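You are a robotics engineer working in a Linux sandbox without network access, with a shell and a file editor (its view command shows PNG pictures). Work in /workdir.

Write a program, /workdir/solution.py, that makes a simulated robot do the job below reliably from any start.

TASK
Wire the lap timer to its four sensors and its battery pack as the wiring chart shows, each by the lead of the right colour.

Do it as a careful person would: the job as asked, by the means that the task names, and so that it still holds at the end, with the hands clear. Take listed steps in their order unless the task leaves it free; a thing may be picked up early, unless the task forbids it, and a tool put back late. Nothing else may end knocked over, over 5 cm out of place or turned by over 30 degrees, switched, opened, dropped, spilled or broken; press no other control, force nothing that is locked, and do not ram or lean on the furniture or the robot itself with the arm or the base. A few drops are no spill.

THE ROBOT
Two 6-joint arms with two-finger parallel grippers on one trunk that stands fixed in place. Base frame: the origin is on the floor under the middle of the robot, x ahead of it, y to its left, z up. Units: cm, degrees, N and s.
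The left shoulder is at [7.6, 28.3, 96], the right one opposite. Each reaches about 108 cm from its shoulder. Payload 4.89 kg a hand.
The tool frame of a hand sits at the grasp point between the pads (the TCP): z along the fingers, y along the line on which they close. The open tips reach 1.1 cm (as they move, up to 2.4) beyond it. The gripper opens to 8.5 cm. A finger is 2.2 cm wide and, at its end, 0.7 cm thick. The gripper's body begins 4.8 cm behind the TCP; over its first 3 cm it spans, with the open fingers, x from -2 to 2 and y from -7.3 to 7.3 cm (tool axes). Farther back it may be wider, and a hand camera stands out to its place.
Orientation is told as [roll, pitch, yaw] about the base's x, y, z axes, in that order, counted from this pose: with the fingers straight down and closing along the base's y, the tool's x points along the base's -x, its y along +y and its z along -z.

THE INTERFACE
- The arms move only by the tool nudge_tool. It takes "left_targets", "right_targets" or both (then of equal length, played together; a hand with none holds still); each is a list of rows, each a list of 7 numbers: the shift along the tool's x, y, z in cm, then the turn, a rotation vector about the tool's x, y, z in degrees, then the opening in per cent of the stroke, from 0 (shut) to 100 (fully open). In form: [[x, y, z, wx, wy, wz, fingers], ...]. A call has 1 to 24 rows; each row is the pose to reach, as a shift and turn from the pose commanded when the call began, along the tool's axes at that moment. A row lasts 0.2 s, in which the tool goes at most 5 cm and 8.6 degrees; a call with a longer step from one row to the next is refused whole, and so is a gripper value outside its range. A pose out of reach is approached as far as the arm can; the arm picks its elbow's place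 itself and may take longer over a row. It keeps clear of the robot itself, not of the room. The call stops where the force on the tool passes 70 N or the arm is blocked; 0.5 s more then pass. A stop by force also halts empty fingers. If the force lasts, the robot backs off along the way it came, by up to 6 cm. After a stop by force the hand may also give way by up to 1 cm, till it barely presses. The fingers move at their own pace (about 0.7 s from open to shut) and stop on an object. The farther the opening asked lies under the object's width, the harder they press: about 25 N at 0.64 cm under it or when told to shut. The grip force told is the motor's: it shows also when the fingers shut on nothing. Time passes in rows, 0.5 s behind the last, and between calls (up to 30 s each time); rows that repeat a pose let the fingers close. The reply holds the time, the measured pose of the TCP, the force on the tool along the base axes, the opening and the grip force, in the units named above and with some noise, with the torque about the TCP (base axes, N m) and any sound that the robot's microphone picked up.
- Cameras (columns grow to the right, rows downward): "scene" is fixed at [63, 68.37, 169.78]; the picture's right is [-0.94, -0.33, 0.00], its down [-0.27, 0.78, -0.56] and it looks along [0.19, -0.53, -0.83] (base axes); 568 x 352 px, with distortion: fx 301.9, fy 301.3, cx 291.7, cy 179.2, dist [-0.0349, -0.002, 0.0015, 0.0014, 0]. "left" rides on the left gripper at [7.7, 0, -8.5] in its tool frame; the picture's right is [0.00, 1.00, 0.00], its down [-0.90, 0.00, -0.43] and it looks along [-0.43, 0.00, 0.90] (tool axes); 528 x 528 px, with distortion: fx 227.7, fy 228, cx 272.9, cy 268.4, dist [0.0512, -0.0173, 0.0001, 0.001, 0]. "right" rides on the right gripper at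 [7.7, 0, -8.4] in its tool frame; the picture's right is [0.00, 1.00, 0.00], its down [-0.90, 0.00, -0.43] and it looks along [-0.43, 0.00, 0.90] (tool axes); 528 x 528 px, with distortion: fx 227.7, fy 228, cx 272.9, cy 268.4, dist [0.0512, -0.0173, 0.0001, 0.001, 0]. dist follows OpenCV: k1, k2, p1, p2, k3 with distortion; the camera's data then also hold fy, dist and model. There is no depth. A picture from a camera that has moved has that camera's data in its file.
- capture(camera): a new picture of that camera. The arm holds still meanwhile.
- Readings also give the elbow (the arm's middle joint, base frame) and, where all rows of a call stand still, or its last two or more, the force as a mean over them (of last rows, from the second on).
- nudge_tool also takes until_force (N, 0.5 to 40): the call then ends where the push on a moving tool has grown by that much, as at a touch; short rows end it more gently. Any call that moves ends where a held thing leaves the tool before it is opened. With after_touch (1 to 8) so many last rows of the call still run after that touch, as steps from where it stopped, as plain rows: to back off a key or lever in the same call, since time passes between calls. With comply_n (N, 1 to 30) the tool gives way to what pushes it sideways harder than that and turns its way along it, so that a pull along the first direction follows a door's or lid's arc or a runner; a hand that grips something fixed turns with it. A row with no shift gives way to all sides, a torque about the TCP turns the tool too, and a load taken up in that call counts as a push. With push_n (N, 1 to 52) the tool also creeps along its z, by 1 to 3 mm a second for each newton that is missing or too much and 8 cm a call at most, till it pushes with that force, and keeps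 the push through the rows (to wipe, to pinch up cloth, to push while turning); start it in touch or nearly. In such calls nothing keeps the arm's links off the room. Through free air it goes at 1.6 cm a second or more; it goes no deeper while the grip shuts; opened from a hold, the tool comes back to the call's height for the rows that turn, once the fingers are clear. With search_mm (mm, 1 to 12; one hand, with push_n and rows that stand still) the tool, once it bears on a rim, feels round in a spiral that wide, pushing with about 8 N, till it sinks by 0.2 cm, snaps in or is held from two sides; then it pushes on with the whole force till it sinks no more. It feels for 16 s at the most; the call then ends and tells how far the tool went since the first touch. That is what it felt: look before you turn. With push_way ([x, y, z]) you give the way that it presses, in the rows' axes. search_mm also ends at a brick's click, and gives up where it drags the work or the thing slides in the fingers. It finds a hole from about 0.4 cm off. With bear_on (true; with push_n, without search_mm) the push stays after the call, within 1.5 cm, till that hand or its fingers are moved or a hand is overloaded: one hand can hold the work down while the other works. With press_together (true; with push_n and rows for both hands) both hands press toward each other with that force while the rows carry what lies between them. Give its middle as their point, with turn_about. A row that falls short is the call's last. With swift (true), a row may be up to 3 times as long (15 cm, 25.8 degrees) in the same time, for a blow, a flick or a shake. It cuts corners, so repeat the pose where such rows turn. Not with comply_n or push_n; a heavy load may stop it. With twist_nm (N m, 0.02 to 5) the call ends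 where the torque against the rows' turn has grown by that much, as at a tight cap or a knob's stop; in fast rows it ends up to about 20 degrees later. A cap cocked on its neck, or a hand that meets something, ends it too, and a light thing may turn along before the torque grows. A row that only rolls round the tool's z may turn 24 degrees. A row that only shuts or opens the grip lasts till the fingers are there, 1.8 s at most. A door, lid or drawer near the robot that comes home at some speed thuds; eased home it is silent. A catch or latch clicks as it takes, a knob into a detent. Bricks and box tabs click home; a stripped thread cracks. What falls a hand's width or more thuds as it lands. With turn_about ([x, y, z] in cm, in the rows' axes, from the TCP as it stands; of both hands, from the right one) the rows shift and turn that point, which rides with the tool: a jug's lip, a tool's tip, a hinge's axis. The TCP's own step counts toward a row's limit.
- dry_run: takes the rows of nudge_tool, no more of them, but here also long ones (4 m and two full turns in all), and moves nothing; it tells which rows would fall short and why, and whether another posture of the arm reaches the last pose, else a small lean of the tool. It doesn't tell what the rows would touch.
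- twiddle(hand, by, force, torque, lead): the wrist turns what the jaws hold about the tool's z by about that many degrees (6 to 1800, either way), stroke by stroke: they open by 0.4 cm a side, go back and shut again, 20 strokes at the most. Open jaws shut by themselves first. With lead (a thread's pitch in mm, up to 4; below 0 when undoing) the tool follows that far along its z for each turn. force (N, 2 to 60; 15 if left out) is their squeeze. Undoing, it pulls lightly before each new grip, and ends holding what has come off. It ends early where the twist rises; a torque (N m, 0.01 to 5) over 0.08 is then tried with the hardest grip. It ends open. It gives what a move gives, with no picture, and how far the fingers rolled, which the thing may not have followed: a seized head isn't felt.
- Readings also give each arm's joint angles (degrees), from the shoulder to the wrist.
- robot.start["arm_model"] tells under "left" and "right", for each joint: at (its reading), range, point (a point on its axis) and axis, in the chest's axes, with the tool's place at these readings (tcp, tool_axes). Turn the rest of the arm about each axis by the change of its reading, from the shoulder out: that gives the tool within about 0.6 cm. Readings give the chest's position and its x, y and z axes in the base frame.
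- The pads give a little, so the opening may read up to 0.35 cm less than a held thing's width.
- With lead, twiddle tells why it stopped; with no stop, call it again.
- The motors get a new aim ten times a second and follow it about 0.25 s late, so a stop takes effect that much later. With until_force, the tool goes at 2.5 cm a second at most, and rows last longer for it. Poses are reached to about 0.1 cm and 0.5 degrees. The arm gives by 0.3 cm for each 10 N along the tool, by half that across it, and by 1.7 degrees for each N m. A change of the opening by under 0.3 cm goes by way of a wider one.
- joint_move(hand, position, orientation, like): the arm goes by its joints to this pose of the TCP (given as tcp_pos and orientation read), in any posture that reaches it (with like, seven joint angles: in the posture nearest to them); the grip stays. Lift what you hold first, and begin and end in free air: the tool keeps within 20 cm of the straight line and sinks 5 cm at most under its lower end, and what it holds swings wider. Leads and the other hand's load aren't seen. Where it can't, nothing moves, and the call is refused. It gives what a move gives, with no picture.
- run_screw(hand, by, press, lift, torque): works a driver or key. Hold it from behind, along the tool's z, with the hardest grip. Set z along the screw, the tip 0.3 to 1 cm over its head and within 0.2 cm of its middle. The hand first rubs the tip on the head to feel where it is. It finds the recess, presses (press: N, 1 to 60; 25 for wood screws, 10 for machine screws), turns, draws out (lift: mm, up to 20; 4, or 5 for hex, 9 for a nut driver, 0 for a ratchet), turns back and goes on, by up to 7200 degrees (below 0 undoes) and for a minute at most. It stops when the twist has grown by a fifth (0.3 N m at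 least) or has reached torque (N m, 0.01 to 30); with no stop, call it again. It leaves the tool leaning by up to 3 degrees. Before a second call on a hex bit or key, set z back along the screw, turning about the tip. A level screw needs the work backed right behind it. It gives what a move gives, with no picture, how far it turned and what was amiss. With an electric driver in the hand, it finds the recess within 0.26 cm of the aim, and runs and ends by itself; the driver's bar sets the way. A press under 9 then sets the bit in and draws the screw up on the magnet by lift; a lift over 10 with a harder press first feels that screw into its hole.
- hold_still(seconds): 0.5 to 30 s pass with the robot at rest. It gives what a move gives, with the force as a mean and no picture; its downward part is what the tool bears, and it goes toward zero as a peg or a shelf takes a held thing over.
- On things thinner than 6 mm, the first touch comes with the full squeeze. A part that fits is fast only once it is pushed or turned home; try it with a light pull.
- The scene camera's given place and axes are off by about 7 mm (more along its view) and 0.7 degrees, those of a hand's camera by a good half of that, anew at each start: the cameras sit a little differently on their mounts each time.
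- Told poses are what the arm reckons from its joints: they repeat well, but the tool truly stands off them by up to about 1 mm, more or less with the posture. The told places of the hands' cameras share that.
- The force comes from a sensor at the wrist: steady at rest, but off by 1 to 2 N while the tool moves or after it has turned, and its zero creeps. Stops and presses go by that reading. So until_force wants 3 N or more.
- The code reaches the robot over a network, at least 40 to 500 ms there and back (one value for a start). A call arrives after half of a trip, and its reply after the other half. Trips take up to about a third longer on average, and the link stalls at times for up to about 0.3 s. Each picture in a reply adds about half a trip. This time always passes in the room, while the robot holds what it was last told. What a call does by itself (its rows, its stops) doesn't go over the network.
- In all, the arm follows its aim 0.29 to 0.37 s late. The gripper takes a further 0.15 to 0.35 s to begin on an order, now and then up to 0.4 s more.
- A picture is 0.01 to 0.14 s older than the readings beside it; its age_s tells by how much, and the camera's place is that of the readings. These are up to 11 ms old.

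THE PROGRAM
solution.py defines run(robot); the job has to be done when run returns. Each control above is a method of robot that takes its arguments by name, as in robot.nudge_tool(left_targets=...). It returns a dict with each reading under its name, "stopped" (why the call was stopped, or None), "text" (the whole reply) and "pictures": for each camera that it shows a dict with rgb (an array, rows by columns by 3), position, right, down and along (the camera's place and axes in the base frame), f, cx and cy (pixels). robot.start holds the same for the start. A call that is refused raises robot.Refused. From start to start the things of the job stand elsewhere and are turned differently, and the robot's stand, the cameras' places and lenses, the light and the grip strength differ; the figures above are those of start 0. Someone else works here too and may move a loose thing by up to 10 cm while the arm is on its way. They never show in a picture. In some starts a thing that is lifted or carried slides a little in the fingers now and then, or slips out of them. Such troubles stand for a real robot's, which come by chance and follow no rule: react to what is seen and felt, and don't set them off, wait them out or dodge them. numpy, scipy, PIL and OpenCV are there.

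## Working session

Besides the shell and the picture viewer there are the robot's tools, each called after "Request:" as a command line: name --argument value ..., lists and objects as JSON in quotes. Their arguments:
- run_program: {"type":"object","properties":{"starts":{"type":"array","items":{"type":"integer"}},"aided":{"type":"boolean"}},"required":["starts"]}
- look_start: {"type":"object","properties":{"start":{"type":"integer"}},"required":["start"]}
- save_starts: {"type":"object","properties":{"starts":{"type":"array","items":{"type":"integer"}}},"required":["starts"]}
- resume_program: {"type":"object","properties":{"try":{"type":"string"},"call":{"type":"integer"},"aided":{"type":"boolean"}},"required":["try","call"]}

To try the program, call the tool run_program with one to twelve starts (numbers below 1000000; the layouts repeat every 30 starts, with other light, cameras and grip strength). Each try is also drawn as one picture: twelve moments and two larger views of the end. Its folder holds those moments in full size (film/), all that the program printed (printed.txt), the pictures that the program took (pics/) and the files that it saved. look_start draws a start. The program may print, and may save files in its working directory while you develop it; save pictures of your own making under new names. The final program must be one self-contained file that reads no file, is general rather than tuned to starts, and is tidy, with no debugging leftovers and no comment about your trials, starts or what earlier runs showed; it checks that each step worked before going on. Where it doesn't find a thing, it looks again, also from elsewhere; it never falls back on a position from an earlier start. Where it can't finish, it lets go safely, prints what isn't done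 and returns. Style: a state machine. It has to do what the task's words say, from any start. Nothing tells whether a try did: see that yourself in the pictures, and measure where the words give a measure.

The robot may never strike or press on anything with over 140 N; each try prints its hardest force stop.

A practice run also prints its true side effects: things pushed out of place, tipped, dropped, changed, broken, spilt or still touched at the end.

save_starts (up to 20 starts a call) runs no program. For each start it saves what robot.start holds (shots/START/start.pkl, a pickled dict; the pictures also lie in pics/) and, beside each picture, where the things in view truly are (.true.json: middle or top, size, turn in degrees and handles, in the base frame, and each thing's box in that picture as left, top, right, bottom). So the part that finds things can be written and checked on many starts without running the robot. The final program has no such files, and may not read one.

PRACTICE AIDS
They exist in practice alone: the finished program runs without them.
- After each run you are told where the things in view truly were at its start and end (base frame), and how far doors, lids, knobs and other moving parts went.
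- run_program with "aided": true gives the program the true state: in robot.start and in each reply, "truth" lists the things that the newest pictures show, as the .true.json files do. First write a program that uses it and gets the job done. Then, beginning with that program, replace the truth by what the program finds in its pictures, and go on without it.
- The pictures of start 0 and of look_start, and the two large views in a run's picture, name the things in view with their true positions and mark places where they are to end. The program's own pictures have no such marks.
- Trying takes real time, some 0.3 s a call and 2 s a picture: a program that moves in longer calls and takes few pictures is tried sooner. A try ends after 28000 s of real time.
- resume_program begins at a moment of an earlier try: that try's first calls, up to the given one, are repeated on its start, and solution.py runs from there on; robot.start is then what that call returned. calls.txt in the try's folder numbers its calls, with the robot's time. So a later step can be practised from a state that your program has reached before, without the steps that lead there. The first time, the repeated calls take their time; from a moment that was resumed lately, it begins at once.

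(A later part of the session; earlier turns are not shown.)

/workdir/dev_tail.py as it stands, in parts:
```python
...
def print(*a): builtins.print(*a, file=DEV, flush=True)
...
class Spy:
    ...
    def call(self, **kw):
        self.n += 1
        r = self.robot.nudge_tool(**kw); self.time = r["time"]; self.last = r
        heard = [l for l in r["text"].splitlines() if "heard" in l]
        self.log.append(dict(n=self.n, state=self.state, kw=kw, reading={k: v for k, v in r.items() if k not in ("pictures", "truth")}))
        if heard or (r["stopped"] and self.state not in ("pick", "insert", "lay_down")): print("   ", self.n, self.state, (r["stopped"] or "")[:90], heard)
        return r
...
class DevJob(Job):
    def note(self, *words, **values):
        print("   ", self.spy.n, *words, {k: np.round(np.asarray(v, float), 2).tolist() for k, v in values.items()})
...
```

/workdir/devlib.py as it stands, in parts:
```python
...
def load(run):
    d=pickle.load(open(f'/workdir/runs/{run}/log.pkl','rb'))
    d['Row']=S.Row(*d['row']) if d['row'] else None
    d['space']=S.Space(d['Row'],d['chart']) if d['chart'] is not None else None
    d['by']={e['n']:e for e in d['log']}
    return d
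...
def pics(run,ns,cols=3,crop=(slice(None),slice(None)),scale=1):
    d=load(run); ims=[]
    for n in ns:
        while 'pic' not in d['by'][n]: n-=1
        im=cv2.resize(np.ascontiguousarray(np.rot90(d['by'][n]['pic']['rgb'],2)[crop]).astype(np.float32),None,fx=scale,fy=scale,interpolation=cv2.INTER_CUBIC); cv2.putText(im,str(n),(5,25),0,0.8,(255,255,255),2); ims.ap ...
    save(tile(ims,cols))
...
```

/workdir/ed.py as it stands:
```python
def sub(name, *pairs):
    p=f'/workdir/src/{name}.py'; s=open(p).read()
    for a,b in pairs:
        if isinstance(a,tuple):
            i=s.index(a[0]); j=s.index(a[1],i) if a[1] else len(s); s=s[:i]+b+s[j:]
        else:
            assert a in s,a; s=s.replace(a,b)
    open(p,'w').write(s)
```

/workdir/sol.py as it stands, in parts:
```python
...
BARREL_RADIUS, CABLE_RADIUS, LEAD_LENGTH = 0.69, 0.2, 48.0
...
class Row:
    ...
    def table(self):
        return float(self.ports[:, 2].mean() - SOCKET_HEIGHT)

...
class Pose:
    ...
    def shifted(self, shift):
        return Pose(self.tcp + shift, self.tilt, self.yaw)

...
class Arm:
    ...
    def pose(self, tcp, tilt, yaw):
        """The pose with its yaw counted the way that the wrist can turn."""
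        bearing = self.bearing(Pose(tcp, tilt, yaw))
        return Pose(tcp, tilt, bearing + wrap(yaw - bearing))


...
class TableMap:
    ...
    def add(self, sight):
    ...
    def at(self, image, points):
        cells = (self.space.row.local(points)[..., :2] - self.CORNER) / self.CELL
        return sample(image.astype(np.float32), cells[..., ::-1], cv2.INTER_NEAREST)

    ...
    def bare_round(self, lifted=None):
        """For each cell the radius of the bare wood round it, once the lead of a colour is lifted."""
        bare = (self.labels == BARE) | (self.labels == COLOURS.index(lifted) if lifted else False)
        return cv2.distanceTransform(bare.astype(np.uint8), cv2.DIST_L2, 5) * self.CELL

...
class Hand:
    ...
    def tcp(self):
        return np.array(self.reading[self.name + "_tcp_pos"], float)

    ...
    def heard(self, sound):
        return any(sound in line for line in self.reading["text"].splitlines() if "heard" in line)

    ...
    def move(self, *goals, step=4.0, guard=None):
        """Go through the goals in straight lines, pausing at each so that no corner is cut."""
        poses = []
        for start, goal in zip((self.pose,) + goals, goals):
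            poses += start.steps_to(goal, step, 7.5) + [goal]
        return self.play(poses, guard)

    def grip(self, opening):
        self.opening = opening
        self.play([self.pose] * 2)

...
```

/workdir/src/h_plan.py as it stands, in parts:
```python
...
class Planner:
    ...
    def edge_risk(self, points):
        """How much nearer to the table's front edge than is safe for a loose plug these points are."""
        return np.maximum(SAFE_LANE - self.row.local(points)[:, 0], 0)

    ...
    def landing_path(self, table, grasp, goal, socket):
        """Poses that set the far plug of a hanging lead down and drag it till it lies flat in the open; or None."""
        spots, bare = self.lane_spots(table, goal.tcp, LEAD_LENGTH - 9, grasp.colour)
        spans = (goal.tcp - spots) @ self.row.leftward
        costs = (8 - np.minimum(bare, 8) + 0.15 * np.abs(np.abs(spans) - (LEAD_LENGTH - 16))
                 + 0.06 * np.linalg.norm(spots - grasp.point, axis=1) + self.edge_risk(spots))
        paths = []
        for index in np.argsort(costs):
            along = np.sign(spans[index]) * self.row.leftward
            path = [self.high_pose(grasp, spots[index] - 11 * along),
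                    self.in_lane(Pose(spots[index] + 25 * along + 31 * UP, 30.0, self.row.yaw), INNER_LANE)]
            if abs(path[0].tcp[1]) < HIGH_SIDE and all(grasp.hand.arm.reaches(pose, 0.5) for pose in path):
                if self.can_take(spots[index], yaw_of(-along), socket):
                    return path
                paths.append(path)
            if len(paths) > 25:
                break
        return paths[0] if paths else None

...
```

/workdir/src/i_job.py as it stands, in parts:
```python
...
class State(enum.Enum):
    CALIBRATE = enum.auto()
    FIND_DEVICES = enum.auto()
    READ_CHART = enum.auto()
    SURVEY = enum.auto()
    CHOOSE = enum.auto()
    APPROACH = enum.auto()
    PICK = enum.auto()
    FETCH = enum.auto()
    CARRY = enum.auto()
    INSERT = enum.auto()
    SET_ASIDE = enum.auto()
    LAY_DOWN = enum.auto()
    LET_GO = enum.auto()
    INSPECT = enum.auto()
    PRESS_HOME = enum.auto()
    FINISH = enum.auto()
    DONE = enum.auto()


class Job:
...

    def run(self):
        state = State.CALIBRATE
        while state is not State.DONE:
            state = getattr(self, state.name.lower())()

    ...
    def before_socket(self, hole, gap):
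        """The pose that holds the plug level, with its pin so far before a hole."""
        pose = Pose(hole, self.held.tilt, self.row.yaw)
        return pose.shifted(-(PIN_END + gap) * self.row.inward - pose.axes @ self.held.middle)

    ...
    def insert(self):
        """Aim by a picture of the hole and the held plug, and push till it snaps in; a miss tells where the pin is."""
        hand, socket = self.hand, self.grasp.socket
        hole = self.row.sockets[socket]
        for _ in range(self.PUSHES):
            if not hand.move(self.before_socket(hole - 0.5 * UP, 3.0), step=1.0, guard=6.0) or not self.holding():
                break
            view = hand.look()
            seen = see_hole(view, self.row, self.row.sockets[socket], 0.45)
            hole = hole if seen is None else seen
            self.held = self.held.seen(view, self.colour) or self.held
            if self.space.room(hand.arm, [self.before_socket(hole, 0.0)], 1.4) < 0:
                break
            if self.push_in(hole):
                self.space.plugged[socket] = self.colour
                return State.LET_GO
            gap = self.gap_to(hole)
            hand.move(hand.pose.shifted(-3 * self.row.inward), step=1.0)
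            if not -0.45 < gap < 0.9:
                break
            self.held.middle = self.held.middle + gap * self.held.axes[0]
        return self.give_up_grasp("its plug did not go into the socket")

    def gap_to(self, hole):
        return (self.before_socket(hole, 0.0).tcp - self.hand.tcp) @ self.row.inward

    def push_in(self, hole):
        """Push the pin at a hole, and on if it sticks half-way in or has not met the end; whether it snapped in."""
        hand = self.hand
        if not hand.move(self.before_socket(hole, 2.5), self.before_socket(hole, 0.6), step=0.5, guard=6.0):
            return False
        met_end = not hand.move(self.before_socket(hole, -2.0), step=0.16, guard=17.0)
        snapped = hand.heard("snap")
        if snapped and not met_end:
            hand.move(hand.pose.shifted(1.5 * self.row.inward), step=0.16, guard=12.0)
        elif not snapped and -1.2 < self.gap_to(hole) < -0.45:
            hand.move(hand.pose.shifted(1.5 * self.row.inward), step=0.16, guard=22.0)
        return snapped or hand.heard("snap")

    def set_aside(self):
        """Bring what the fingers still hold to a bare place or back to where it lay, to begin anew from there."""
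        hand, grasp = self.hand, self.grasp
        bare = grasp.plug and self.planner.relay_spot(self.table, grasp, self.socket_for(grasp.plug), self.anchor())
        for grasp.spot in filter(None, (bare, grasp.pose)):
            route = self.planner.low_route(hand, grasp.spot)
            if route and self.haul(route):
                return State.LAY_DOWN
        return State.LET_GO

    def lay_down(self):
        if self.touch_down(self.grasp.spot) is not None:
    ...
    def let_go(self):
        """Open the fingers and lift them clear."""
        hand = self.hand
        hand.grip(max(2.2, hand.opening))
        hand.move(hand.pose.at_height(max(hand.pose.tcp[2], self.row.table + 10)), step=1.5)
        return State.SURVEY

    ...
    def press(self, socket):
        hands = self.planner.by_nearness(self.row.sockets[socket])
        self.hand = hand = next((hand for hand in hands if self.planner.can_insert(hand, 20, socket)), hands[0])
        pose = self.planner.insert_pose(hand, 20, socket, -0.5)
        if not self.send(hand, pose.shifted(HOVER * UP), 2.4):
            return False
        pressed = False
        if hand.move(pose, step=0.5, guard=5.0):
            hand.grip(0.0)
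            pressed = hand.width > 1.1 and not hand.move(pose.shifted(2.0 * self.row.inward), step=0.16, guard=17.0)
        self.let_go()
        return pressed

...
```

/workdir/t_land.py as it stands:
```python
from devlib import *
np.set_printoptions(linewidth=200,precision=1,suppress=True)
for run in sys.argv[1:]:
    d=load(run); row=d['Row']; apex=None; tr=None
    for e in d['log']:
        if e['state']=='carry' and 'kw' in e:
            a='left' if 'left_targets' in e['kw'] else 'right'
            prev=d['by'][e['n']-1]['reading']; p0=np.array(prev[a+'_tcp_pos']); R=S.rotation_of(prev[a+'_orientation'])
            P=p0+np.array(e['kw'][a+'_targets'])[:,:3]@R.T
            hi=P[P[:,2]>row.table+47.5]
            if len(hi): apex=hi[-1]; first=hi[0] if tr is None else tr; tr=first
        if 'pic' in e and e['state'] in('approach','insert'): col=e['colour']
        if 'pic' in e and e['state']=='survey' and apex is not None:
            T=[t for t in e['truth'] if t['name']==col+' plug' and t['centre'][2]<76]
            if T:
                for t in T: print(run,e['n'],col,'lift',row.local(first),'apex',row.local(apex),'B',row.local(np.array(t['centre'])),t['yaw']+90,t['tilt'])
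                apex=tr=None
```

```bash
cd /workdir && python3 t_land.py $(ls runs | grep -E '^0(21|26|27)') 2>&1 | python3 -c "
import sys,re,numpy as np
rows=[]
for l in sys.stdin:
    m=re.findall(r'\[([^\]]*)\]',l)
    if len(m)<3: print(l[:200]); continue
    apex,B=[np.array(x.split(),float) for x in m[1:3]]
    tilt=float(l.split()[-1]); s=-np.sign(apex[1])
    rows.append((apex[0],apex[1],B[0],(B[1]-apex[1])*s,B[2],tilt))
r=np.array(rows); np.set_printoptions(precision=1,suppress=True,linewidth=200)
r=r[np.argsort(r[:,3])]
print(len(r)); print(r.T)
"
```

```text
86
[[-11.2 -11.5  -7.5 -10.3  -3.9  -5.2  -7.3 -11.5  -7.2  -4.   -4.1 -11.2  -4.9  -6.2  -7.4  -8.5  -6.4  -7.3  -4.9  -7.4  -6.2  -3.9  -3.9  -7.5  -7.3  -6.4  -7.3  -3.9  -3.9  -7.5  -7.5  -8.5
   -7.5  -7.5  -4.   -7.6  -4.   -7.4  -4.1  -4.   -6.3  -7.5  -4.   -7.4  -4.   -7.3  -6.3  -6.2  -7.4  -7.5  -4.   -6.2  -7.4  -4.   -6.3  -3.9  -7.4  -4.1  -5.   -7.3  -7.5  -3.8  -7.5  -7.5
   -7.5  -7.5  -4.   -4.   -7.6  -6.2  -6.3  -4.  -10.3 -10.3  -6.2  -4.   -7.4  -7.4 -10.3  -5.1  -3.8  -7.1  -3.9  -6.4  -7.4  -7.1]
 [-19.8 -19.8 -24.2 -30.1  35.9  34.3 -28.3 -19.8  -3.3 -50.7  29.9 -19.8 -54.7  31.4 -31.4 -34.2  31.2 -32.7 -54.7 -28.4  31.4 -46.4  39.  -34.3 -46.3  31.2 -46.3 -46.2 -51.   41.9  46.3   8.8
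  -24.2  41.8  38.8 -28.5  38.8  28.4  47.8  43.2  31.4 -34.3  47.8 -41.9 -46.1  26.7  30.   38.8  35.8  32.8  43.3  38.8  46.2  47.8  31.5  43.4 -50.8  29.9  31.2 -25.4 -28.4  43.3 -50.8 -34.3
   34.3 -34.4  47.9  47.7 -23.8  31.2  31.2  38.9 -30.1 -35.7 -31.4  38.8  37.4  31.3 -35.7 -50.8 -40.2 -33.   43.4  31.4 -42.  -33. ]
 [ -9.8  -4.7  -5.1 -10.   -9.  -10.   -9.9  -6.9 -11.7  -8.    2.2  -6.3  -7.8 -13.4 -13.5 -11.8 -12.3 -10.8  -5.8 -12.2 -13.4  -9.6  -7.  -11.8 -12.  -13.1 -12.  -11.4  -9.1 -12.7 -10.3 -15.3
  -15.7 -15.4  -5.8 -11.4  -6.3 -13.  -10.2  -9.3  -9.1 -12.   -7.9 -14.7 -11.4 -12.6 -14.3 -11.  -11.1 -15.6  -7.4  -8.9 -10.9  -8.8 -10.1 -10.4 -11.7  -1.9  -9.7 -11.5 -12.6  -8.5 -10.6 -13.
  -14.  -11.7  -8.2  -8.3 -11.7 -12.9  -9.6  -7.7  -6.9  -3.8 -10.3 -11.4 -11.2 -13.5  -9.7 -10.4  -9.  -13.9 -11.  -11.5 -12.8 -10.7]
 [-22.3 -19.6 -16.6 -10.9  -5.1  -4.6  -4.5  -4.2  -3.8  -2.9  -2.7  -2.6  -2.5  -2.2  -2.1  -2.   -1.7  -1.6  -1.4  -1.3  -1.2  -1.2  -1.1  -1.   -0.5  -0.4  -0.3   0.    0.1   0.2   0.2   0.8
    0.8   1.    1.1   1.1   1.2   1.3   1.4   1.4   1.5   1.6   1.7   1.7   1.7   1.8   2.    2.    2.    2.2   2.3   2.4   2.4   2.6   2.6   2.6   2.7   2.7   2.8   2.9   2.9   3.    3.    3.1
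    3.6   3.7   3.9   4.    4.2   4.3   4.7   5.    5.5   5.5   6.2   7.2   7.3   7.4   8.3   9.9  10.   11.   11.9  12.1  12.5  45.2]
 [  1.1   1.7   0.8   0.7   1.3   0.9   0.6   0.7   0.7   0.7   0.7   0.7   0.8   0.7   0.7   0.7   0.7   0.7   0.8   0.7   0.7   0.7   0.7   0.7   0.6   0.5   0.7   0.7   0.7   0.6   0.5   0.6
    0.6   0.5   0.7   0.7   0.7   0.4   0.6   0.8   0.5   0.8   0.6   0.7   0.5   0.6   0.5   0.6   0.7   0.7   0.6   0.6   0.4   0.7   0.8   0.6   0.7   0.7   0.8   0.7   0.7   0.7   0.7   0.6
    0.7   0.6   0.7   0.7   0.6   0.6   0.6   0.7   1.6   0.6   0.8   0.7   0.6   0.7   0.7   0.6   0.7   0.5   0.8   0.7   0.6   0.6]
 [ 72.   46.   82.   90.   62.   84.   97.   90.   90.   90.   90.   90.   90.   90.   90.   90.   90.   90.   90.   89.   90.   80.   90.   77.   90.   90.   90.   90.   90.   90.   90.   89.
   90.   90.   90.   90.   90.   90.   90.   88.   90.   77.   90.   90.   90.   90.   90.   90.   90.   90.   90.   90.   90.   90.   87.   90.   90.   90.   90.   88.   90.   90.   90.   90.
   90.   90.   90.   90.   90.   90.   90.   90.   49.   90.   97.   90.   90.   90.   90.   90.   90.   90.   90.   90.   90.   90. ]]
```

```bash
cd /workdir && python3 - <<'E'
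from ed import sub
sub('h_plan',("""        costs = (8 - np.minimum(bare, 8) + 0.15 * np.abs(np.abs(spans) - (LEAD_LENGTH - 16))
                 + 0.06 * np.linalg.norm(spots - grasp.point, axis=1) + self.edge_risk(spots))
        paths = []
        for index in np.argsort(costs):
            along = np.sign(spans[index]) * self.row.leftward
""","""        ways = np.outer(np.sign(spans), self.row.leftward)
        bare_below = table.at(table.bare_round(grasp.colour), spots - 9 * ways)
        costs = (self.edge_risk(spots) - np.minimum(bare_below, 6) - 0.5 * np.minimum(bare, 6)
                 + 0.15 * np.abs(np.abs(spans) - (LEAD_LENGTH - 16)) + 0.06 * np.linalg.norm(spots - grasp.point, axis=1))
        paths = []
        for index in np.argsort(costs):
            along = ways[index]
""".replace("""
                 + 0.15 * np.abs(np.abs(spans) - (LEAD_LENGTH - 16)) + 0.06 * np.linalg.norm(spots - grasp.point, axis=1))""","""
                 + 0.15 * np.abs(np.abs(spans) - (LEAD_LENGTH - 16))
                 + 0.06 * np.linalg.norm(spots - grasp.point, axis=1))""")))
sub('i_job',("""    INSERT = enum.auto()
""","""    INSERT = enum.auto()
    SEAT = enum.auto()
"""),
("""                self.space.plugged[socket] = self.colour
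                return State.LET_GO
""","""                self.space.plugged[socket] = self.colour
                return State.SEAT
"""),
(("""    def push_in(self, hole):""","""    def set_aside(self):"""),'''    def push_in(self, hole):
        """Push the pin at a hole, and on if it sticks half-way in; whether it snapped in."""
        hand = self.hand
        if not hand.move(self.before_socket(hole, 2.5), self.before_socket(hole, 0.6), step=0.5, guard=6.0):
            return False
        hand.move(self.before_socket(hole, -2.0), step=0.16, guard=17.0)
        if not hand.heard("snap") and -1.2 < self.gap_to(hole) < -0.45:
            hand.move(hand.pose.shifted(1.5 * self.row.inward), step=0.16, guard=22.0)
        return hand.heard("snap")

    def push_home(self):
        """Shut the fingers on a plug in its socket and push it on; whether it met the socket's end."""
        hand = self.hand
        hand.grip(0.0)
        return hand.width > 1.1 and not hand.move(hand.pose.shifted(2.0 * self.row.inward), step=0.16, guard=17.0)

    def seat(self):
        """Let the plug straighten itself in the socket, since a tilted one stops short, and push it home."""
        self.hand.grip(2.2)
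        if not self.push_home():
            self.strained.add(self.grasp.socket)
        return State.LET_GO

'''),
(("""        pressed = False
""","""        self.let_go()
        return pressed"""),"""        pressed = hand.move(pose, step=0.5, guard=5.0) and self.push_home()
"""))
E
sed -i 's/^DEV_DROPS, DEV_EDGE, DEV_PULL, DEV_TUGS = .*/DEV_DROPS, DEV_EDGE, DEV_PULL, DEV_TUGS = 0, (), (), 0/' dev_tail.py
python3 - <<'E'
p='/workdir/dev_tail.py'; s=open(p).read()
s=s.replace('not in ("pick", "insert", "lay_down")','not in ("pick", "insert", "lay_down", "seat")')
s=s.replace("""    def run(self):
        state, t0""","""    def push_home(self):
        x = self.hand.tcp[0]; ok = super().push_home(); self.note("home", moved=self.hand.tcp[0] - x, w=self.hand.width, ok=ok); return ok
    def run(self):
        state, t0""")
open(p,'w').write(s)
E
./mk.sh dev; sed -n '/def landing_path/,/return paths\[0\]/p' src/h_plan.py; sed -n '/def press(self/,/return pressed/p' src/i_job.py; awk 'length>120{print FILENAME": "FNR": "length}' src/*.py
```

```text
1738 solution.py
    def landing_path(self, table, grasp, goal, socket):
        """Poses that set the far plug of a hanging lead down and drag it till it lies flat in the open; or None."""
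        spots, bare = self.lane_spots(table, goal.tcp, LEAD_LENGTH - 9, grasp.colour)
        spans = (goal.tcp - spots) @ self.row.leftward
        ways = np.outer(np.sign(spans), self.row.leftward)
        bare_below = table.at(table.bare_round(grasp.colour), spots - 9 * ways)
        costs = (self.edge_risk(spots) - np.minimum(bare_below, 6) - 0.5 * np.minimum(bare, 6)
                 + 0.15 * np.abs(np.abs(spans) - (LEAD_LENGTH - 16))
                 + 0.06 * np.linalg.norm(spots - grasp.point, axis=1))
        paths = []
        for index in np.argsort(costs):
            along = ways[index]
            path = [self.high_pose(grasp, spots[index] - 11 * along),
                    self.in_lane(Pose(spots[index] + 25 * along + 31 * UP, 30.0, self.row.yaw), INNER_LANE)]
            if abs(path[0].tcp[1]) < HIGH_SIDE and all(grasp.hand.arm.reaches(pose, 0.5) for pose in path):
                if self.can_take(spots[index], yaw_of(-along), socket):
                    return path
                paths.append(path)
            if len(paths) > 25:
                break
        return paths[0] if paths else None
    def press(self, socket):
        hands = self.planner.by_nearness(self.row.sockets[socket])
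        self.hand = hand = next((hand for hand in hands if self.planner.can_insert(hand, 20, socket)), hands[0])
        pose = self.planner.insert_pose(hand, 20, socket, -0.5)
        if not self.send(hand, pose.shifted(HOVER * UP), 2.4):
            return False
        pressed = hand.move(pose, step=0.5, guard=5.0) and self.push_home()
        self.let_go()
        return pressed
```

Request:
run_program --starts '[319,324,328,603,609,323]' --aided true

```text
start 319: the program ran to its end; ended at 933 s after 301 calls; force stops 0; side effects: none; picture: runs/033_start319/film.png
truly, at the start (base frame, cm): blue lead middle [87.0, -48.3, 74.3]; blue plug middle [100.6, -45.4, 74.7], turned -90.0 degrees; blue plug middle [100.6, -51.2, 74.7], turned -90.0 degrees; red lead middle [80.2, 22.5, 74.3]; red plug middle [91.4, 29.4, 74.7], turned -58.0 degrees; red plug middle [94.5, 24.5, 74.7], turned -58.0 degrees; white lead middle [97.2, 38.8, 74.3]; white plug middle [111.2, 37.8, 74.7], turned -106.0 degrees; white plug middle [109.5, 32.2, 74.7], turned -106.0 degrees; green lead middle [77.4, 41.7, 74.3]; green plug middle [91.0, 45.2, 74.7], turned -88.0 degrees; green plug middle [91.2, 39.4, 74.7], turned -88.0 degrees; yellow lead middle [92.4, -33.1, 74.3]; yellow plug middle [106.6, -30.9, 74.7], turned -103.0 degrees; yellow plug middle [105.3, -36.6, 74.7], turned -103.0 degrees
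truly, at the end (base frame, cm): blue lead middle [68.4, 11.2, 75.5]; blue plug middle [80.6, 5.8, 77.6], turned -90.0 degrees; blue plug middle [80.6, 18.0, 77.6], turned -90.0 degrees; red lead middle [71.4, -9.0, 75.6]; red plug middle [80.6, 2.4, 77.6], turned -90.0 degrees; red plug middle [80.6, -14.5, 77.6], turned -90.0 degrees; white lead middle [68.3, 5.8, 75.6]; white plug middle [80.6, -1.0, 77.6], turned -89.0 degrees; white plug middle [80.6, 11.5, 77.6], turned -90.0 degrees; green lead middle [70.0, -15.8, 76.0]; green plug middle [80.6, -27.5, 77.6], turned -90.0 degrees; green plug middle [80.6, -4.4, 77.6], turned -90.0 degrees; yellow lead middle [70.5, -10.9, 76.0]; yellow plug middle [80.6, -7.8, 77.6], turned -90.0 degrees; yellow plug middle [80.6, -21.0, 77.6], turned -91.0 degrees
{'red': 2, 'green': 2, 'blue': 2, 'yellow': 2, 'white': 2} 10

start 324: the program ran to its end; ended at 1144 s after 380 calls; force stops 0; side effects: none; picture: runs/033_start324/film.png
truly, at the start (base frame, cm): blue lead middle [81.4, -53.8, 74.3]; blue plug middle [94.8, -49.7, 74.7], turned -85.0 degrees; blue plug middle [95.3, -55.5, 74.7], turned -85.0 degrees; red lead middle [80.3, 22.5, 74.3]; red plug middle [94.3, 22.3, 74.7], turned -103.0 degrees; red plug middle [93.0, 16.6, 74.7], turned -103.0 degrees; white lead middle [98.5, 33.2, 74.6]; white plug middle [108.8, 42.0, 74.7], turned -62.0 degrees; white plug middle [111.5, 36.8, 74.7], turned -62.0 degrees; green lead middle [78.3, 37.6, 74.3]; green plug middle [91.8, 34.1, 74.7], turned -117.0 degrees; green plug middle [89.2, 28.9, 74.7], turned -117.0 degrees; yellow lead middle [77.6, -41.0, 74.3]; yellow plug middle [90.0, -34.1, 74.7], turned -83.0 degrees; yellow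 plug middle [90.7, -39.9, 74.7], turned -83.0 degrees
truly, at the end (base frame, cm): blue lead middle [68.4, 7.0, 75.6]; blue plug middle [80.6, 0.8, 77.6], turned -90.0 degrees; blue plug middle [80.6, 13.0, 77.6], turned -90.0 degrees; red lead middle [76.6, -15.8, 75.5]; red plug middle [80.6, -2.6, 77.6], turned -90.0 degrees; red plug middle [80.6, -19.5, 77.6], turned -89.0 degrees; white lead middle [69.1, 1.3, 75.8]; white plug middle [80.6, -6.0, 77.6], turned -90.0 degrees; white plug middle [80.6, 6.5, 77.6], turned -90.0 degrees; green lead middle [70.4, -20.7, 75.4]; green plug middle [80.6, -32.5, 77.6], turned -90.0 degrees; green plug middle [80.6, -9.4, 77.6], turned -90.0 degrees; yellow lead middle [67.8, -21.7, 75.6]; yellow plug middle [80.6, -12.8, 77.6], turned -90.0 degrees; yellow plug middle [80.6, -26.0, 77.6], turned -90.0 degrees
{'red': 2, 'green': 2, 'blue': 2, 'yellow': 4, 'white': 4} 10

start 328: the program ran to its end; ended at 878 s after 293 calls; force stops 0; side effects: none; picture: runs/033_start328/film.png
truly, at the start (base frame, cm): blue lead middle [96.7, -42.0, 74.3]; blue plug middle [109.7, -36.2, 74.7], turned -84.0 degrees; blue plug middle [110.3, -41.9, 74.7], turned -84.0 degrees; red lead middle [74.3, 28.7, 74.3]; red plug middle [88.3, 28.6, 74.7], turned -102.0 degrees; red plug middle [87.1, 23.0, 74.7], turned -102.0 degrees; white lead middle [78.4, 38.1, 74.3]; white plug middle [91.8, 42.1, 74.7], turned -85.0 degrees; white plug middle [92.3, 36.3, 74.7], turned -85.0 degrees; green lead middle [88.5, 46.9, 74.4]; green plug middle [102.0, 43.2, 74.7], turned -124.0 degrees; green plug middle [98.8, 38.4, 74.7], turned -124.0 degrees; yellow lead middle [77.6, -35.7, 74.3]; yellow plug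 middle [91.2, -32.6, 74.7], turned -89.0 degrees; yellow plug middle [91.3, -38.4, 74.7], turned -89.0 degrees
truly, at the end (base frame, cm): blue lead middle [68.3, 10.7, 76.1]; blue plug middle [80.6, 18.0, 77.6], turned 90.0 degrees; blue plug middle [80.6, 5.8, 77.6], turned -90.0 degrees; red lead middle [72.0, -8.8, 76.0]; red plug middle [80.6, 2.4, 77.6], turned -89.0 degrees; red plug middle [80.6, -14.5, 77.6], turned -90.0 degrees; white lead middle [68.8, 7.2, 75.5]; white plug middle [80.6, -1.0, 77.6], turned -90.0 degrees; white plug middle [80.6, 11.5, 77.6], turned -90.0 degrees; green lead middle [71.2, -14.7, 76.1]; green plug middle [80.6, -27.5, 77.6], turned -91.0 degrees; green plug middle [80.6, -4.4, 77.6], turned -90.0 degrees; yellow lead middle [68.6, -14.2, 76.5]; yellow plug middle [80.6, -7.8, 77.6], turned -90.0 degrees; yellow plug middle [80.6, -21.0, 77.6], turned -90.0 degrees
{'red': 2, 'green': 2, 'blue': 2, 'yellow': 2, 'white': 2} 10

start 603: the program ran to its end; ended at 966 s after 334 calls; force stops 0; side effects: none; picture: runs/033_start603/film.png
truly, at the start (base frame, cm): blue lead middle [85.4, -49.0, 74.3]; blue plug middle [94.3, -38.2, 74.7], turned -51.0 degrees; blue plug middle [97.9, -42.7, 74.7], turned -51.0 degrees; red lead middle [83.0, 33.5, 74.3]; red plug middle [96.9, 31.4, 74.7], turned -110.0 degrees; red plug middle [94.8, 26.0, 74.7], turned -110.0 degrees; white lead middle [95.9, 44.5, 74.5]; white plug middle [105.5, 54.1, 74.7], turned -54.0 degrees; white plug middle [108.9, 49.4, 74.7], turned -54.0 degrees; green lead middle [84.8, 47.2, 74.3]; green plug middle [98.7, 49.3, 74.7], turned -93.0 degrees; green plug middle [98.3, 43.5, 74.7], turned -93.0 degrees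; yellow lead middle [84.3, -28.3, 74.3]; yellow plug middle [98.6, -27.6, 74.7], turned -106.0 degrees; yellow plug middle [97.0, -33.2, 74.7], turned -106.0 degrees
truly, at the end (base frame, cm): blue lead middle [73.6, 17.8, 75.7]; blue plug middle [85.6, 10.8, 77.6], turned -90.0 degrees; blue plug middle [85.6, 23.0, 77.6], turned 90.0 degrees; red lead middle [81.7, -5.6, 75.5]; red plug middle [85.6, 7.4, 77.6], turned -90.0 degrees; red plug middle [85.6, -9.5, 77.6], turned -90.0 degrees; white lead middle [75.5, 6.2, 75.7]; white plug middle [85.6, 16.5, 77.6], turned -90.0 degrees; white plug middle [85.6, 4.0, 77.6], turned -90.0 degrees; green lead middle [75.1, -11.2, 76.7]; green plug middle [85.6, 0.6, 77.6], turned -90.0 degrees; green plug middle [85.6, -22.5, 77.6], turned 89.0 degrees; yellow lead middle [75.7, -5.8, 76.0]; yellow plug middle [85.6, -2.8, 77.6], turned -90.0 degrees; yellow plug middle [85.6, -16.0, 77.6], turned -90.0 degrees
{'red': 2, 'green': 4, 'blue': 2, 'yellow': 2, 'white': 2} 10

start 609: the program ran to its end; ended at 1010 s after 316 calls; force stops 0; side effects: none; picture: runs/033_start609/film.png
truly, at the start (base frame, cm): blue lead middle [82.4, -46.4, 74.3]; blue plug middle [95.8, -42.6, 74.7], turned -86.0 degrees; blue plug middle [96.2, -48.4, 74.7], turned -86.0 degrees; red lead middle [80.5, 34.1, 74.3]; red plug middle [93.7, 29.2, 74.7], turned -122.0 degrees; red plug middle [90.6, 24.3, 74.7], turned -122.0 degrees; white lead middle [92.6, 43.0, 74.8]; white plug middle [105.3, 48.3, 74.7], turned -78.0 degrees; white plug middle [106.5, 42.6, 74.7], turned -78.0 degrees; green lead middle [81.6, 48.3, 74.3]; green plug middle [94.7, 43.3, 74.7], turned -123.0 degrees; green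 plug middle [91.5, 38.4, 74.7], turned -123.0 degrees; yellow lead middle [81.8, -29.9, 74.3]; yellow plug middle [94.5, -23.4, 74.7], turned -83.0 degrees; yellow plug middle [95.2, -29.2, 74.7], turned -83.0 degrees
truly, at the end (base frame, cm): blue lead middle [68.6, 16.9, 76.2]; blue plug middle [80.6, 23.0, 77.6], turned 91.0 degrees; blue plug middle [80.6, 10.8, 77.6], turned -90.0 degrees; red lead middle [72.7, -3.8, 76.2]; red plug middle [80.6, 7.4, 77.6], turned -90.0 degrees; red plug middle [80.6, -9.5, 77.6], turned -90.0 degrees; white lead middle [69.0, 12.6, 77.1]; white plug middle [80.6, 16.5, 77.6], turned -90.0 degrees; white plug middle [80.6, 4.0, 77.6], turned -90.0 degrees; green lead middle [77.2, -12.7, 75.3]; green plug middle [80.6, 0.6, 77.6], turned -90.0 degrees; green plug middle [80.6, -22.5, 77.6], turned -90.0 degrees; yellow lead middle [70.2, -7.4, 77.1]; yellow plug middle [80.6, -2.8, 77.6], turned -90.0 degrees; yellow plug middle [80.6, -16.0, 77.5], turned -90.0 degrees
{'red': 2, 'green': 2, 'blue': 2, 'yellow': 3, 'white': 2} 10

start 323: the program ran to its end; ended at 2208 s after 786 calls; force stops 0; side effects: none; picture: runs/033_start323/film.png
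truly, at the start (base frame, cm): blue lead middle [97.8, -48.4, 74.3]; blue plug middle [111.6, -46.3, 74.7], turned -93.0 degrees; blue plug middle [111.3, -52.0, 74.7], turned -93.0 degrees; red lead middle [81.9, 17.8, 74.3]; red plug middle [94.0, 22.6, 74.7], turned -66.0 degrees; red plug middle [96.4, 17.3, 74.7], turned -66.0 degrees; white lead middle [98.0, 30.0, 74.3]; white plug middle [109.3, 36.3, 74.7], turned -73.0 degrees; white plug middle [111.0, 30.7, 74.7], turned -73.0 degrees; green lead middle [77.1, 36.7, 74.3]; green plug middle [90.8, 33.7, 74.7], turned -114.0 degrees; green plug middle [88.4, 28.4, 74.7], turned -114.0 degrees; yellow lead middle [80.3, -36.7, 74.3]; yellow plug middle [94.8, -36.9, 74.7], turned -127.0 degrees; yellow plug middle [91.3, -41.6, 74.7], turned -127.0 degrees
truly, at the end (base frame, cm): blue lead middle [68.7, 7.7, 75.6]; blue plug middle [80.6, 0.8, 77.6], turned -90.0 degrees; blue plug middle [80.6, 13.0, 77.6], turned -91.0 degrees; red lead middle [69.1, -11.2, 75.9]; red plug middle [80.6, -2.6, 77.6], turned -90.0 degrees; red plug middle [80.6, -19.5, 77.5], turned 90.0 degrees; white lead middle [69.2, -0.6, 76.1]; white plug middle [80.6, 6.5, 77.5], turned -90.0 degrees; white plug middle [80.6, -6.0, 77.6], turned 90.0 degrees; green lead middle [70.8, -20.4, 75.3]; green plug middle [80.6, -32.5, 77.6], turned -90.0 degrees; green plug middle [80.6, -9.4, 77.6], turned -91.0 degrees; yellow lead middle [69.6, -17.4, 76.5]; yellow plug middle [80.6, -26.0, 77.6], turned 89.0 degrees; yellow plug middle [80.6, -12.8, 77.5], turned 90.0 degrees
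{'red': 3, 'green': 2, 'blue': 3, 'yellow': 18, 'white': 2} 10
```

```bash
cd /workdir && grep -vE "home \{|push \{|picked \{|snap" runs/033_start323/dev.txt | cut -c1-210 | head -70; echo; grep -h "home {" runs/033_*/dev.txt | python3 -c "
import sys,re,numpy as np
v=np.array([[float(x) for x in re.findall(r': (-?[\d.]+)',l)] for l in sys.stdin]); print(len(v), np.percentile(v,[0,5,50,95,100],axis=0))"
```

```text
{'blue': (0, 5), 'red': (1, 7), 'white': (2, 6), 'green': (3, 9), 'yellow': (4, 8)} [81.84 -6.   77.55] [114.91  -5.63  73.71 -12.72] [5, 4]
34 t=62 wall=57 green ('left', 'plug', array([88.16, 28.17]), 'tilt 20 yaw -23 back False cost 0.3', 3, None)
59 t=159 wall=161 green ('right', 'plug', array([73.52, 27.97]), 'tilt 20 yaw 75 back False cost 0.3', 9, None)
90 t=245 wall=257 red ('left', 'plug', array([93.66, 22.6 ]), 'tilt 15 yaw 23 back False cost 2.3', 1, None)
115 t=346 wall=373 red ('left', 'plug', array([72.58, 31.36]), 'tilt 20 yaw 55 back False cost 0.0', 7, None)
    123 carry stopped in row 3 (left hand): the held thing left the tool; the commanded pose is now the  []
red lead: it slipped in the fingers
130 t=377 wall=396 red ('right', 'plug', array([72.77, 31.55]), 'tilt 25 yaw 54 back False cost 3.0', 7, None)
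155 t=453 wall=463 yellow ('right', 'plug', array([ 91.26, -41.54]), 'tilt 10 yaw 138 back True cost 4.5', None, (array([ 77.28, -44.49]), -135))
189 t=566 wall=615 yellow ('right', 'plug', array([ 82.05, -52.17]), 'tilt 20 yaw -8 back False cost 0.0', 8, None)
215 t=673 wall=770 yellow ('left', 'plug', array([ 64.33, -19.06]), 'tilt 10 yaw -178 back False cost 5.4', 4, None)
yellow lead: its plug did not go into the socket
249 t=750 wall=863 yellow ('right', 'plug', array([ 72.48, -19.03]), 'tilt 20 yaw -100 back False cost 3.2', 4, None)
yellow lead: it is not where it was seen
260 t=772 wall=882 yellow ('left', 'plug', array([ 72.45, -19.08]), 'tilt 20 yaw -102 back False cost 5.7', 4, None)
yellow lead: it is not where it was seen
271 t=795 wall=899 white ('left', 'plug', array([109.  ,  36.23]), 'tilt 35 yaw 15 back False cost 3.8', 6, None)
297 t=903 wall=1028 white ('left', 'plug', array([71.81, 40.57]), 'tilt 20 yaw 80 back False cost 0.0', 2, None)
322 t=974 wall=1134 blue ('right', 'plug', array([111.32, -51.86]), 'tilt 40 yaw -3 back False cost 7.0', None, (array([ 75.19, -52.49]), 0))
345 t=1075 wall=1296 blue ('right', 'plug', array([ 69.32, -46.95]), 'tilt 20 yaw 79 back False cost 0.0', 0, None)
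372 t=1171 wall=1395 blue ('right', 'plug', array([ 70.27, -30.69]), 'tilt 20 yaw -77 back False cost 0.0', 5, None)
397 t=1239 wall=1474 yellow ('right', 'plug', array([ 72.4 , -19.18]), 'tilt 20 yaw -100 back False cost 10.6', 4, None)
yellow lead: it is not where it was seen
408 t=1261 wall=1489 yellow ('right', 'cable 15 drop 0', array([ 63.14, -13.78]), 'tilt 0 yaw -0 back False cost 7.0', None, (array([ 76.78, -47.99]), -45))
    416 carry stopped in row 8 (right hand): the force on the tool changed by as much as was asked; the  []
yellow lead: it caught on something
428 t=1309 wall=1549 yellow ('right', 'cable 7 drop 0', array([ 70.38, -12.63]), 'tilt 0 yaw 10 back False cost 7.0', None, (array([ 76.79, -38.99]), -80))
450 t=1366 wall=1614 yellow ('right', 'plug', array([ 70.47, -37.06]), 'tilt 20 yaw -110 back False cost 0.1', 4, None)
yellow lead: its plug did not go into the socket
483 t=1456 wall=1711 yellow ('right', 'plug', array([ 67.81, -39.09]), 'tilt 20 yaw 60 back False cost 5.0', 4, None)
yellow lead: its plug did not go into the socket
512 t=1542 wall=1812 yellow ('right', 'cable 7 drop 0', array([ 68.34, -42.33]), 'tilt 0 yaw -38 back True cost 7.0', None, (array([ 76.78, -47.99]), 52))
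535 t=1591 wall=1864 yellow ('right', 'plug', array([ 72.07, -47.32]), 'tilt 20 yaw 137 back False cost 0.0', 4, None)
yellow lead: its plug did not go into the socket
568 t=1685 wall=1968 yellow ('right', 'cable 5 drop 0', array([ 63.5 , -43.01]), 'tilt 0 yaw 20 back False cost 7.0', None, (array([ 76.78, -47.99]), -70))
591 t=1735 wall=2018 yellow ('right', 'plug', array([ 81.04, -49.92]), 'tilt 20 yaw 43 back False cost 2.5', 4, None)
yellow lead: it keeps shifting
606 t=1772 wall=2041 yellow ('right', 'cable 6 drop 0', array([ 83.62, -45.79]), 'tilt 0 yaw 51 back True cost 7.0', None, (array([ 76.79, -44.99]), 51))
626 t=1822 wall=2087 yellow ('right', 'plug', array([ 73.84, -48.95]), 'tilt 20 yaw 35 back False cost 6.2', 4, None)
yellow lead: its plug did not go into the socket
663 t=1924 wall=2200 yellow ('right', 'cable 7 drop 0', array([ 74.53, -46.86]), 'tilt 0 yaw 28 back False cost 7.0', None, (array([ 76.78, -47.99]), -62))
686 t=1971 wall=2242 yellow ('right', 'plug', array([ 77.01, -44.32]), 'tilt 20 yaw 105 back False cost 0.0', 4, None)
    726 press_home stopped in row 5 (right hand): the force on the tool changed by as much as was asked; the  []
    732 press_home stopped in row 5 (right hand): the force on the tool changed by as much as was asked; the  []
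    738 press_home stopped in row 7 (right hand): the force on the tool changed by as much as was asked; the  []
    744 press_home stopped in row 6 (right hand): the force on the tool changed by as much as was asked; the  []
    750 press_home stopped in row 6 (right hand): the force on the tool changed by as much as was asked; the  []
    756 press_home stopped in row 8 (right hand): the force on the tool changed by as much as was asked; the  []
    763 press_home stopped in row 6 (left hand): the force on the tool changed by as much as was asked; the c []
    769 press_home stopped in row 6 (left hand): the force on the tool changed by as much as was asked; the c []
    775 press_home stopped in row 6 (left hand): the force on the tool changed by as much as was asked; the c []
All five leads are plugged in.
end 786 t=2208 wall=2424 {'red': 3, 'green': 2, 'blue': 3, 'yellow': 18, 'white': 2}

69 [[-0.02   1.27   1.   ]
 [-0.006  1.27   1.   ]
 [ 0.02   1.32   1.   ]
 [ 0.132  1.4    1.   ]
 [ 0.35   1.41   1.   ]]
```

```bash
cd /workdir && for s in 324 603 609; do echo == $s; grep -vE "home \{|push \{|picked \{|snap" runs/033_start$s/dev.txt | cut -c1-200 | grep -E "lead:|cable|None \(|carry" ; done; cat show.py
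```

```text
== 324
yellow lead: its plug did not go into the socket
white lead: it is not where it was seen
300 t=901 wall=975 white ('left', 'cable 5 drop 0', array([107.32,  34.41]), 'tilt 30 yaw 8 back False cost 7.0', None, (array([76.76, 34.43]), 8))
== 603
    197 carry stopped in row 3 (left hand): the held thing left the tool; the commanded pose is now the  []
green lead: it slipped in the fingers
== 609
    222 carry stopped in row 3 (right hand): the held thing left the tool; the commanded pose is now the []
yellow lead: it slipped in the fingers
import sys,re
for d in sys.argv[1:]:
    t=open(f'runs/{d}/dev.txt').read()
    t=re.sub(r"array\(|np\.float64|\(|\)|'|\{|\}|,","",t); t=re.sub(r" +"," ",t)
    t=t.replace(" back False","").replace(" None","").replace("seen: 1.0","").replace("hole: ","").replace("[heard: snap]","SNAP")
    t=re.sub(r" insert[^\n]*SNAP\n \d+ push"," SNAP",t); t=re.sub(r"\n (?=\d)"," | ",t)
    t=re.sub(r"aim [^|]*?rise:","aim",t); t=re.sub(r" wall=\d+","",t); t=t.replace("stopped in row","stop"); t=re.sub(r"(left|right) hand: the force on the tool changed by as much as was asked[^|]*","FORCE ",t)
    print("==",d); print(t)
```

```bash
cd /workdir && grep -E "^ +[0-9]+ (push|picked)" runs/033_start323/dev.txt | awk '$1>215 && $1<720' | cut -c1-150; python3 - <<'E'
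from devlib import *
d=load('033_start323')
ns=[e['n'] for e in d['log'] if 'pic' in e and e['state']=='insert' and e['colour']=='yellow' and e['n']>215]
print(ns)
for n in ns:
    e=d['by'][n]; print(n,[(np.round(t['centre'],1).tolist(),t['yaw'],t['tilt']) for t in e['truth'] if t['name']=='yellow plug' and t['centre'][0]<80.3], e['held'])
pics('033_start323',ns,cols=4,crop=(slice(100,420),slice(100,420)),scale=1.2)
E
```

```text
    223 picked {'w': 1.27, 'dz': 0.46, 'cost': 4.65, 'tilt': 15.0}
    236 push {'gap': -1.61, 'hole': [0.0, 0.0, 0.09], 'tilt': 12.04, 'ok': 0.0}
    278 picked {'w': 1.4, 'dz': 0.11, 'cost': 3.75, 'tilt': 35.0}
    287 push {'gap': -1.36, 'hole': [0.0, 0.03, 0.06], 'tilt': 0.0, 'ok': 1.0}
    304 picked {'w': 1.27, 'dz': 0.1, 'cost': 0.0, 'tilt': 20.0}
    312 push {'gap': -1.22, 'hole': [0.0, 0.0, 0.09], 'tilt': 0.0, 'ok': 1.0}
    329 picked {'w': 1.4, 'dz': 0.08, 'cost': 7.0, 'tilt': 40.0}
    352 picked {'w': 1.4, 'dz': 0.1, 'cost': 0.0, 'tilt': 20.0}
    362 push {'gap': -1.23, 'hole': [0.0, 0.03, 0.09], 'tilt': 0.0, 'ok': 1.0}
    379 picked {'w': 1.33, 'dz': 0.12, 'cost': 0.0, 'tilt': 20.0}
    387 push {'gap': -1.42, 'hole': [0.0, 0.06, 0.09], 'tilt': 6.79, 'ok': 1.0}
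    415 picked {'w': 0.31, 'dz': 0.09, 'cost': 7.0, 'tilt': 0.0}
    435 picked {'w': 0.31, 'dz': 0.45, 'cost': 7.0, 'tilt': 0.0}
    458 picked {'w': 1.33, 'dz': 0.07, 'cost': 0.1, 'tilt': 20.0}
    469 push {'gap': -1.97, 'hole': [0.0, 0.06, 0.09], 'tilt': 24.45, 'ok': 0.0}
    490 picked {'w': 1.33, 'dz': 0.08, 'cost': 0.2, 'tilt': 20.0}
    498 push {'gap': -1.87, 'hole': [0.0, 0.06, 0.09], 'tilt': 25.38, 'ok': 0.0}
    519 picked {'w': 0.37, 'dz': 0.1, 'cost': 7.0, 'tilt': 0.0}
    543 picked {'w': 1.27, 'dz': 0.11, 'cost': 3.25, 'tilt': 15.0}
    554 push {'gap': -1.83, 'hole': [0.0, 0.03, 0.12], 'tilt': 0.0, 'ok': 0.0}
    575 picked {'w': 0.28, 'dz': 0.12, 'cost': 7.0, 'tilt': 0.0}
    613 picked {'w': 0.37, 'dz': 0.11, 'cost': 7.0, 'tilt': 0.0}
    638 picked {'w': 1.27, 'dz': 0.1, 'cost': 0.9, 'tilt': 20.0}
    649 push {'gap': 1.01, 'hole': [0.0, 0.0, 0.0], 'tilt': -9.18, 'ok': 0.0}
    670 picked {'w': 0.28, 'dz': 0.82, 'cost': 7.0, 'tilt': 0.0}
    694 picked {'w': 1.33, 'dz': 0.14, 'cost': 2.9, 'tilt': 20.0}
    705 push {'gap': -1.16, 'hole': [0.0, 0.03, 0.12], 'tilt': 9.15, 'ok': 1.0}
[234, 466, 495, 552, 648, 703]
234 [([75.6, -12.8, 77.2], 122.0, 75)] (array([-0.19433082, -0.        ,  2.91595967]), np.float64(27.03865658302298))
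466 [([75.0, -12.8, 77.5], -138.0, 69)] (array([-0.0910313 ,  0.        ,  2.86547604]), np.float64(44.45467705409272))
495 [([74.9, -12.7, 77.5], -138.0, 69)] (array([-0.09750855,  0.        ,  2.83698968]), np.float64(45.38208577190156))
552 [([75.0, -12.8, 77.4], -131.0, 67)] (array([-0.32736617, -0.        ,  2.16970776]), 15)
648 [([76.2, -12.7, 77.6], -53.0, 71)] (array([-0.47031677,  0.        ,  1.71820095]), np.float64(10.821324605883639))
703 [([76.5, -12.7, 76.9], 88.0, 86)] (array([-0.35835832,  0.        ,  2.20522722]), np.float64(29.15463415404311))
```

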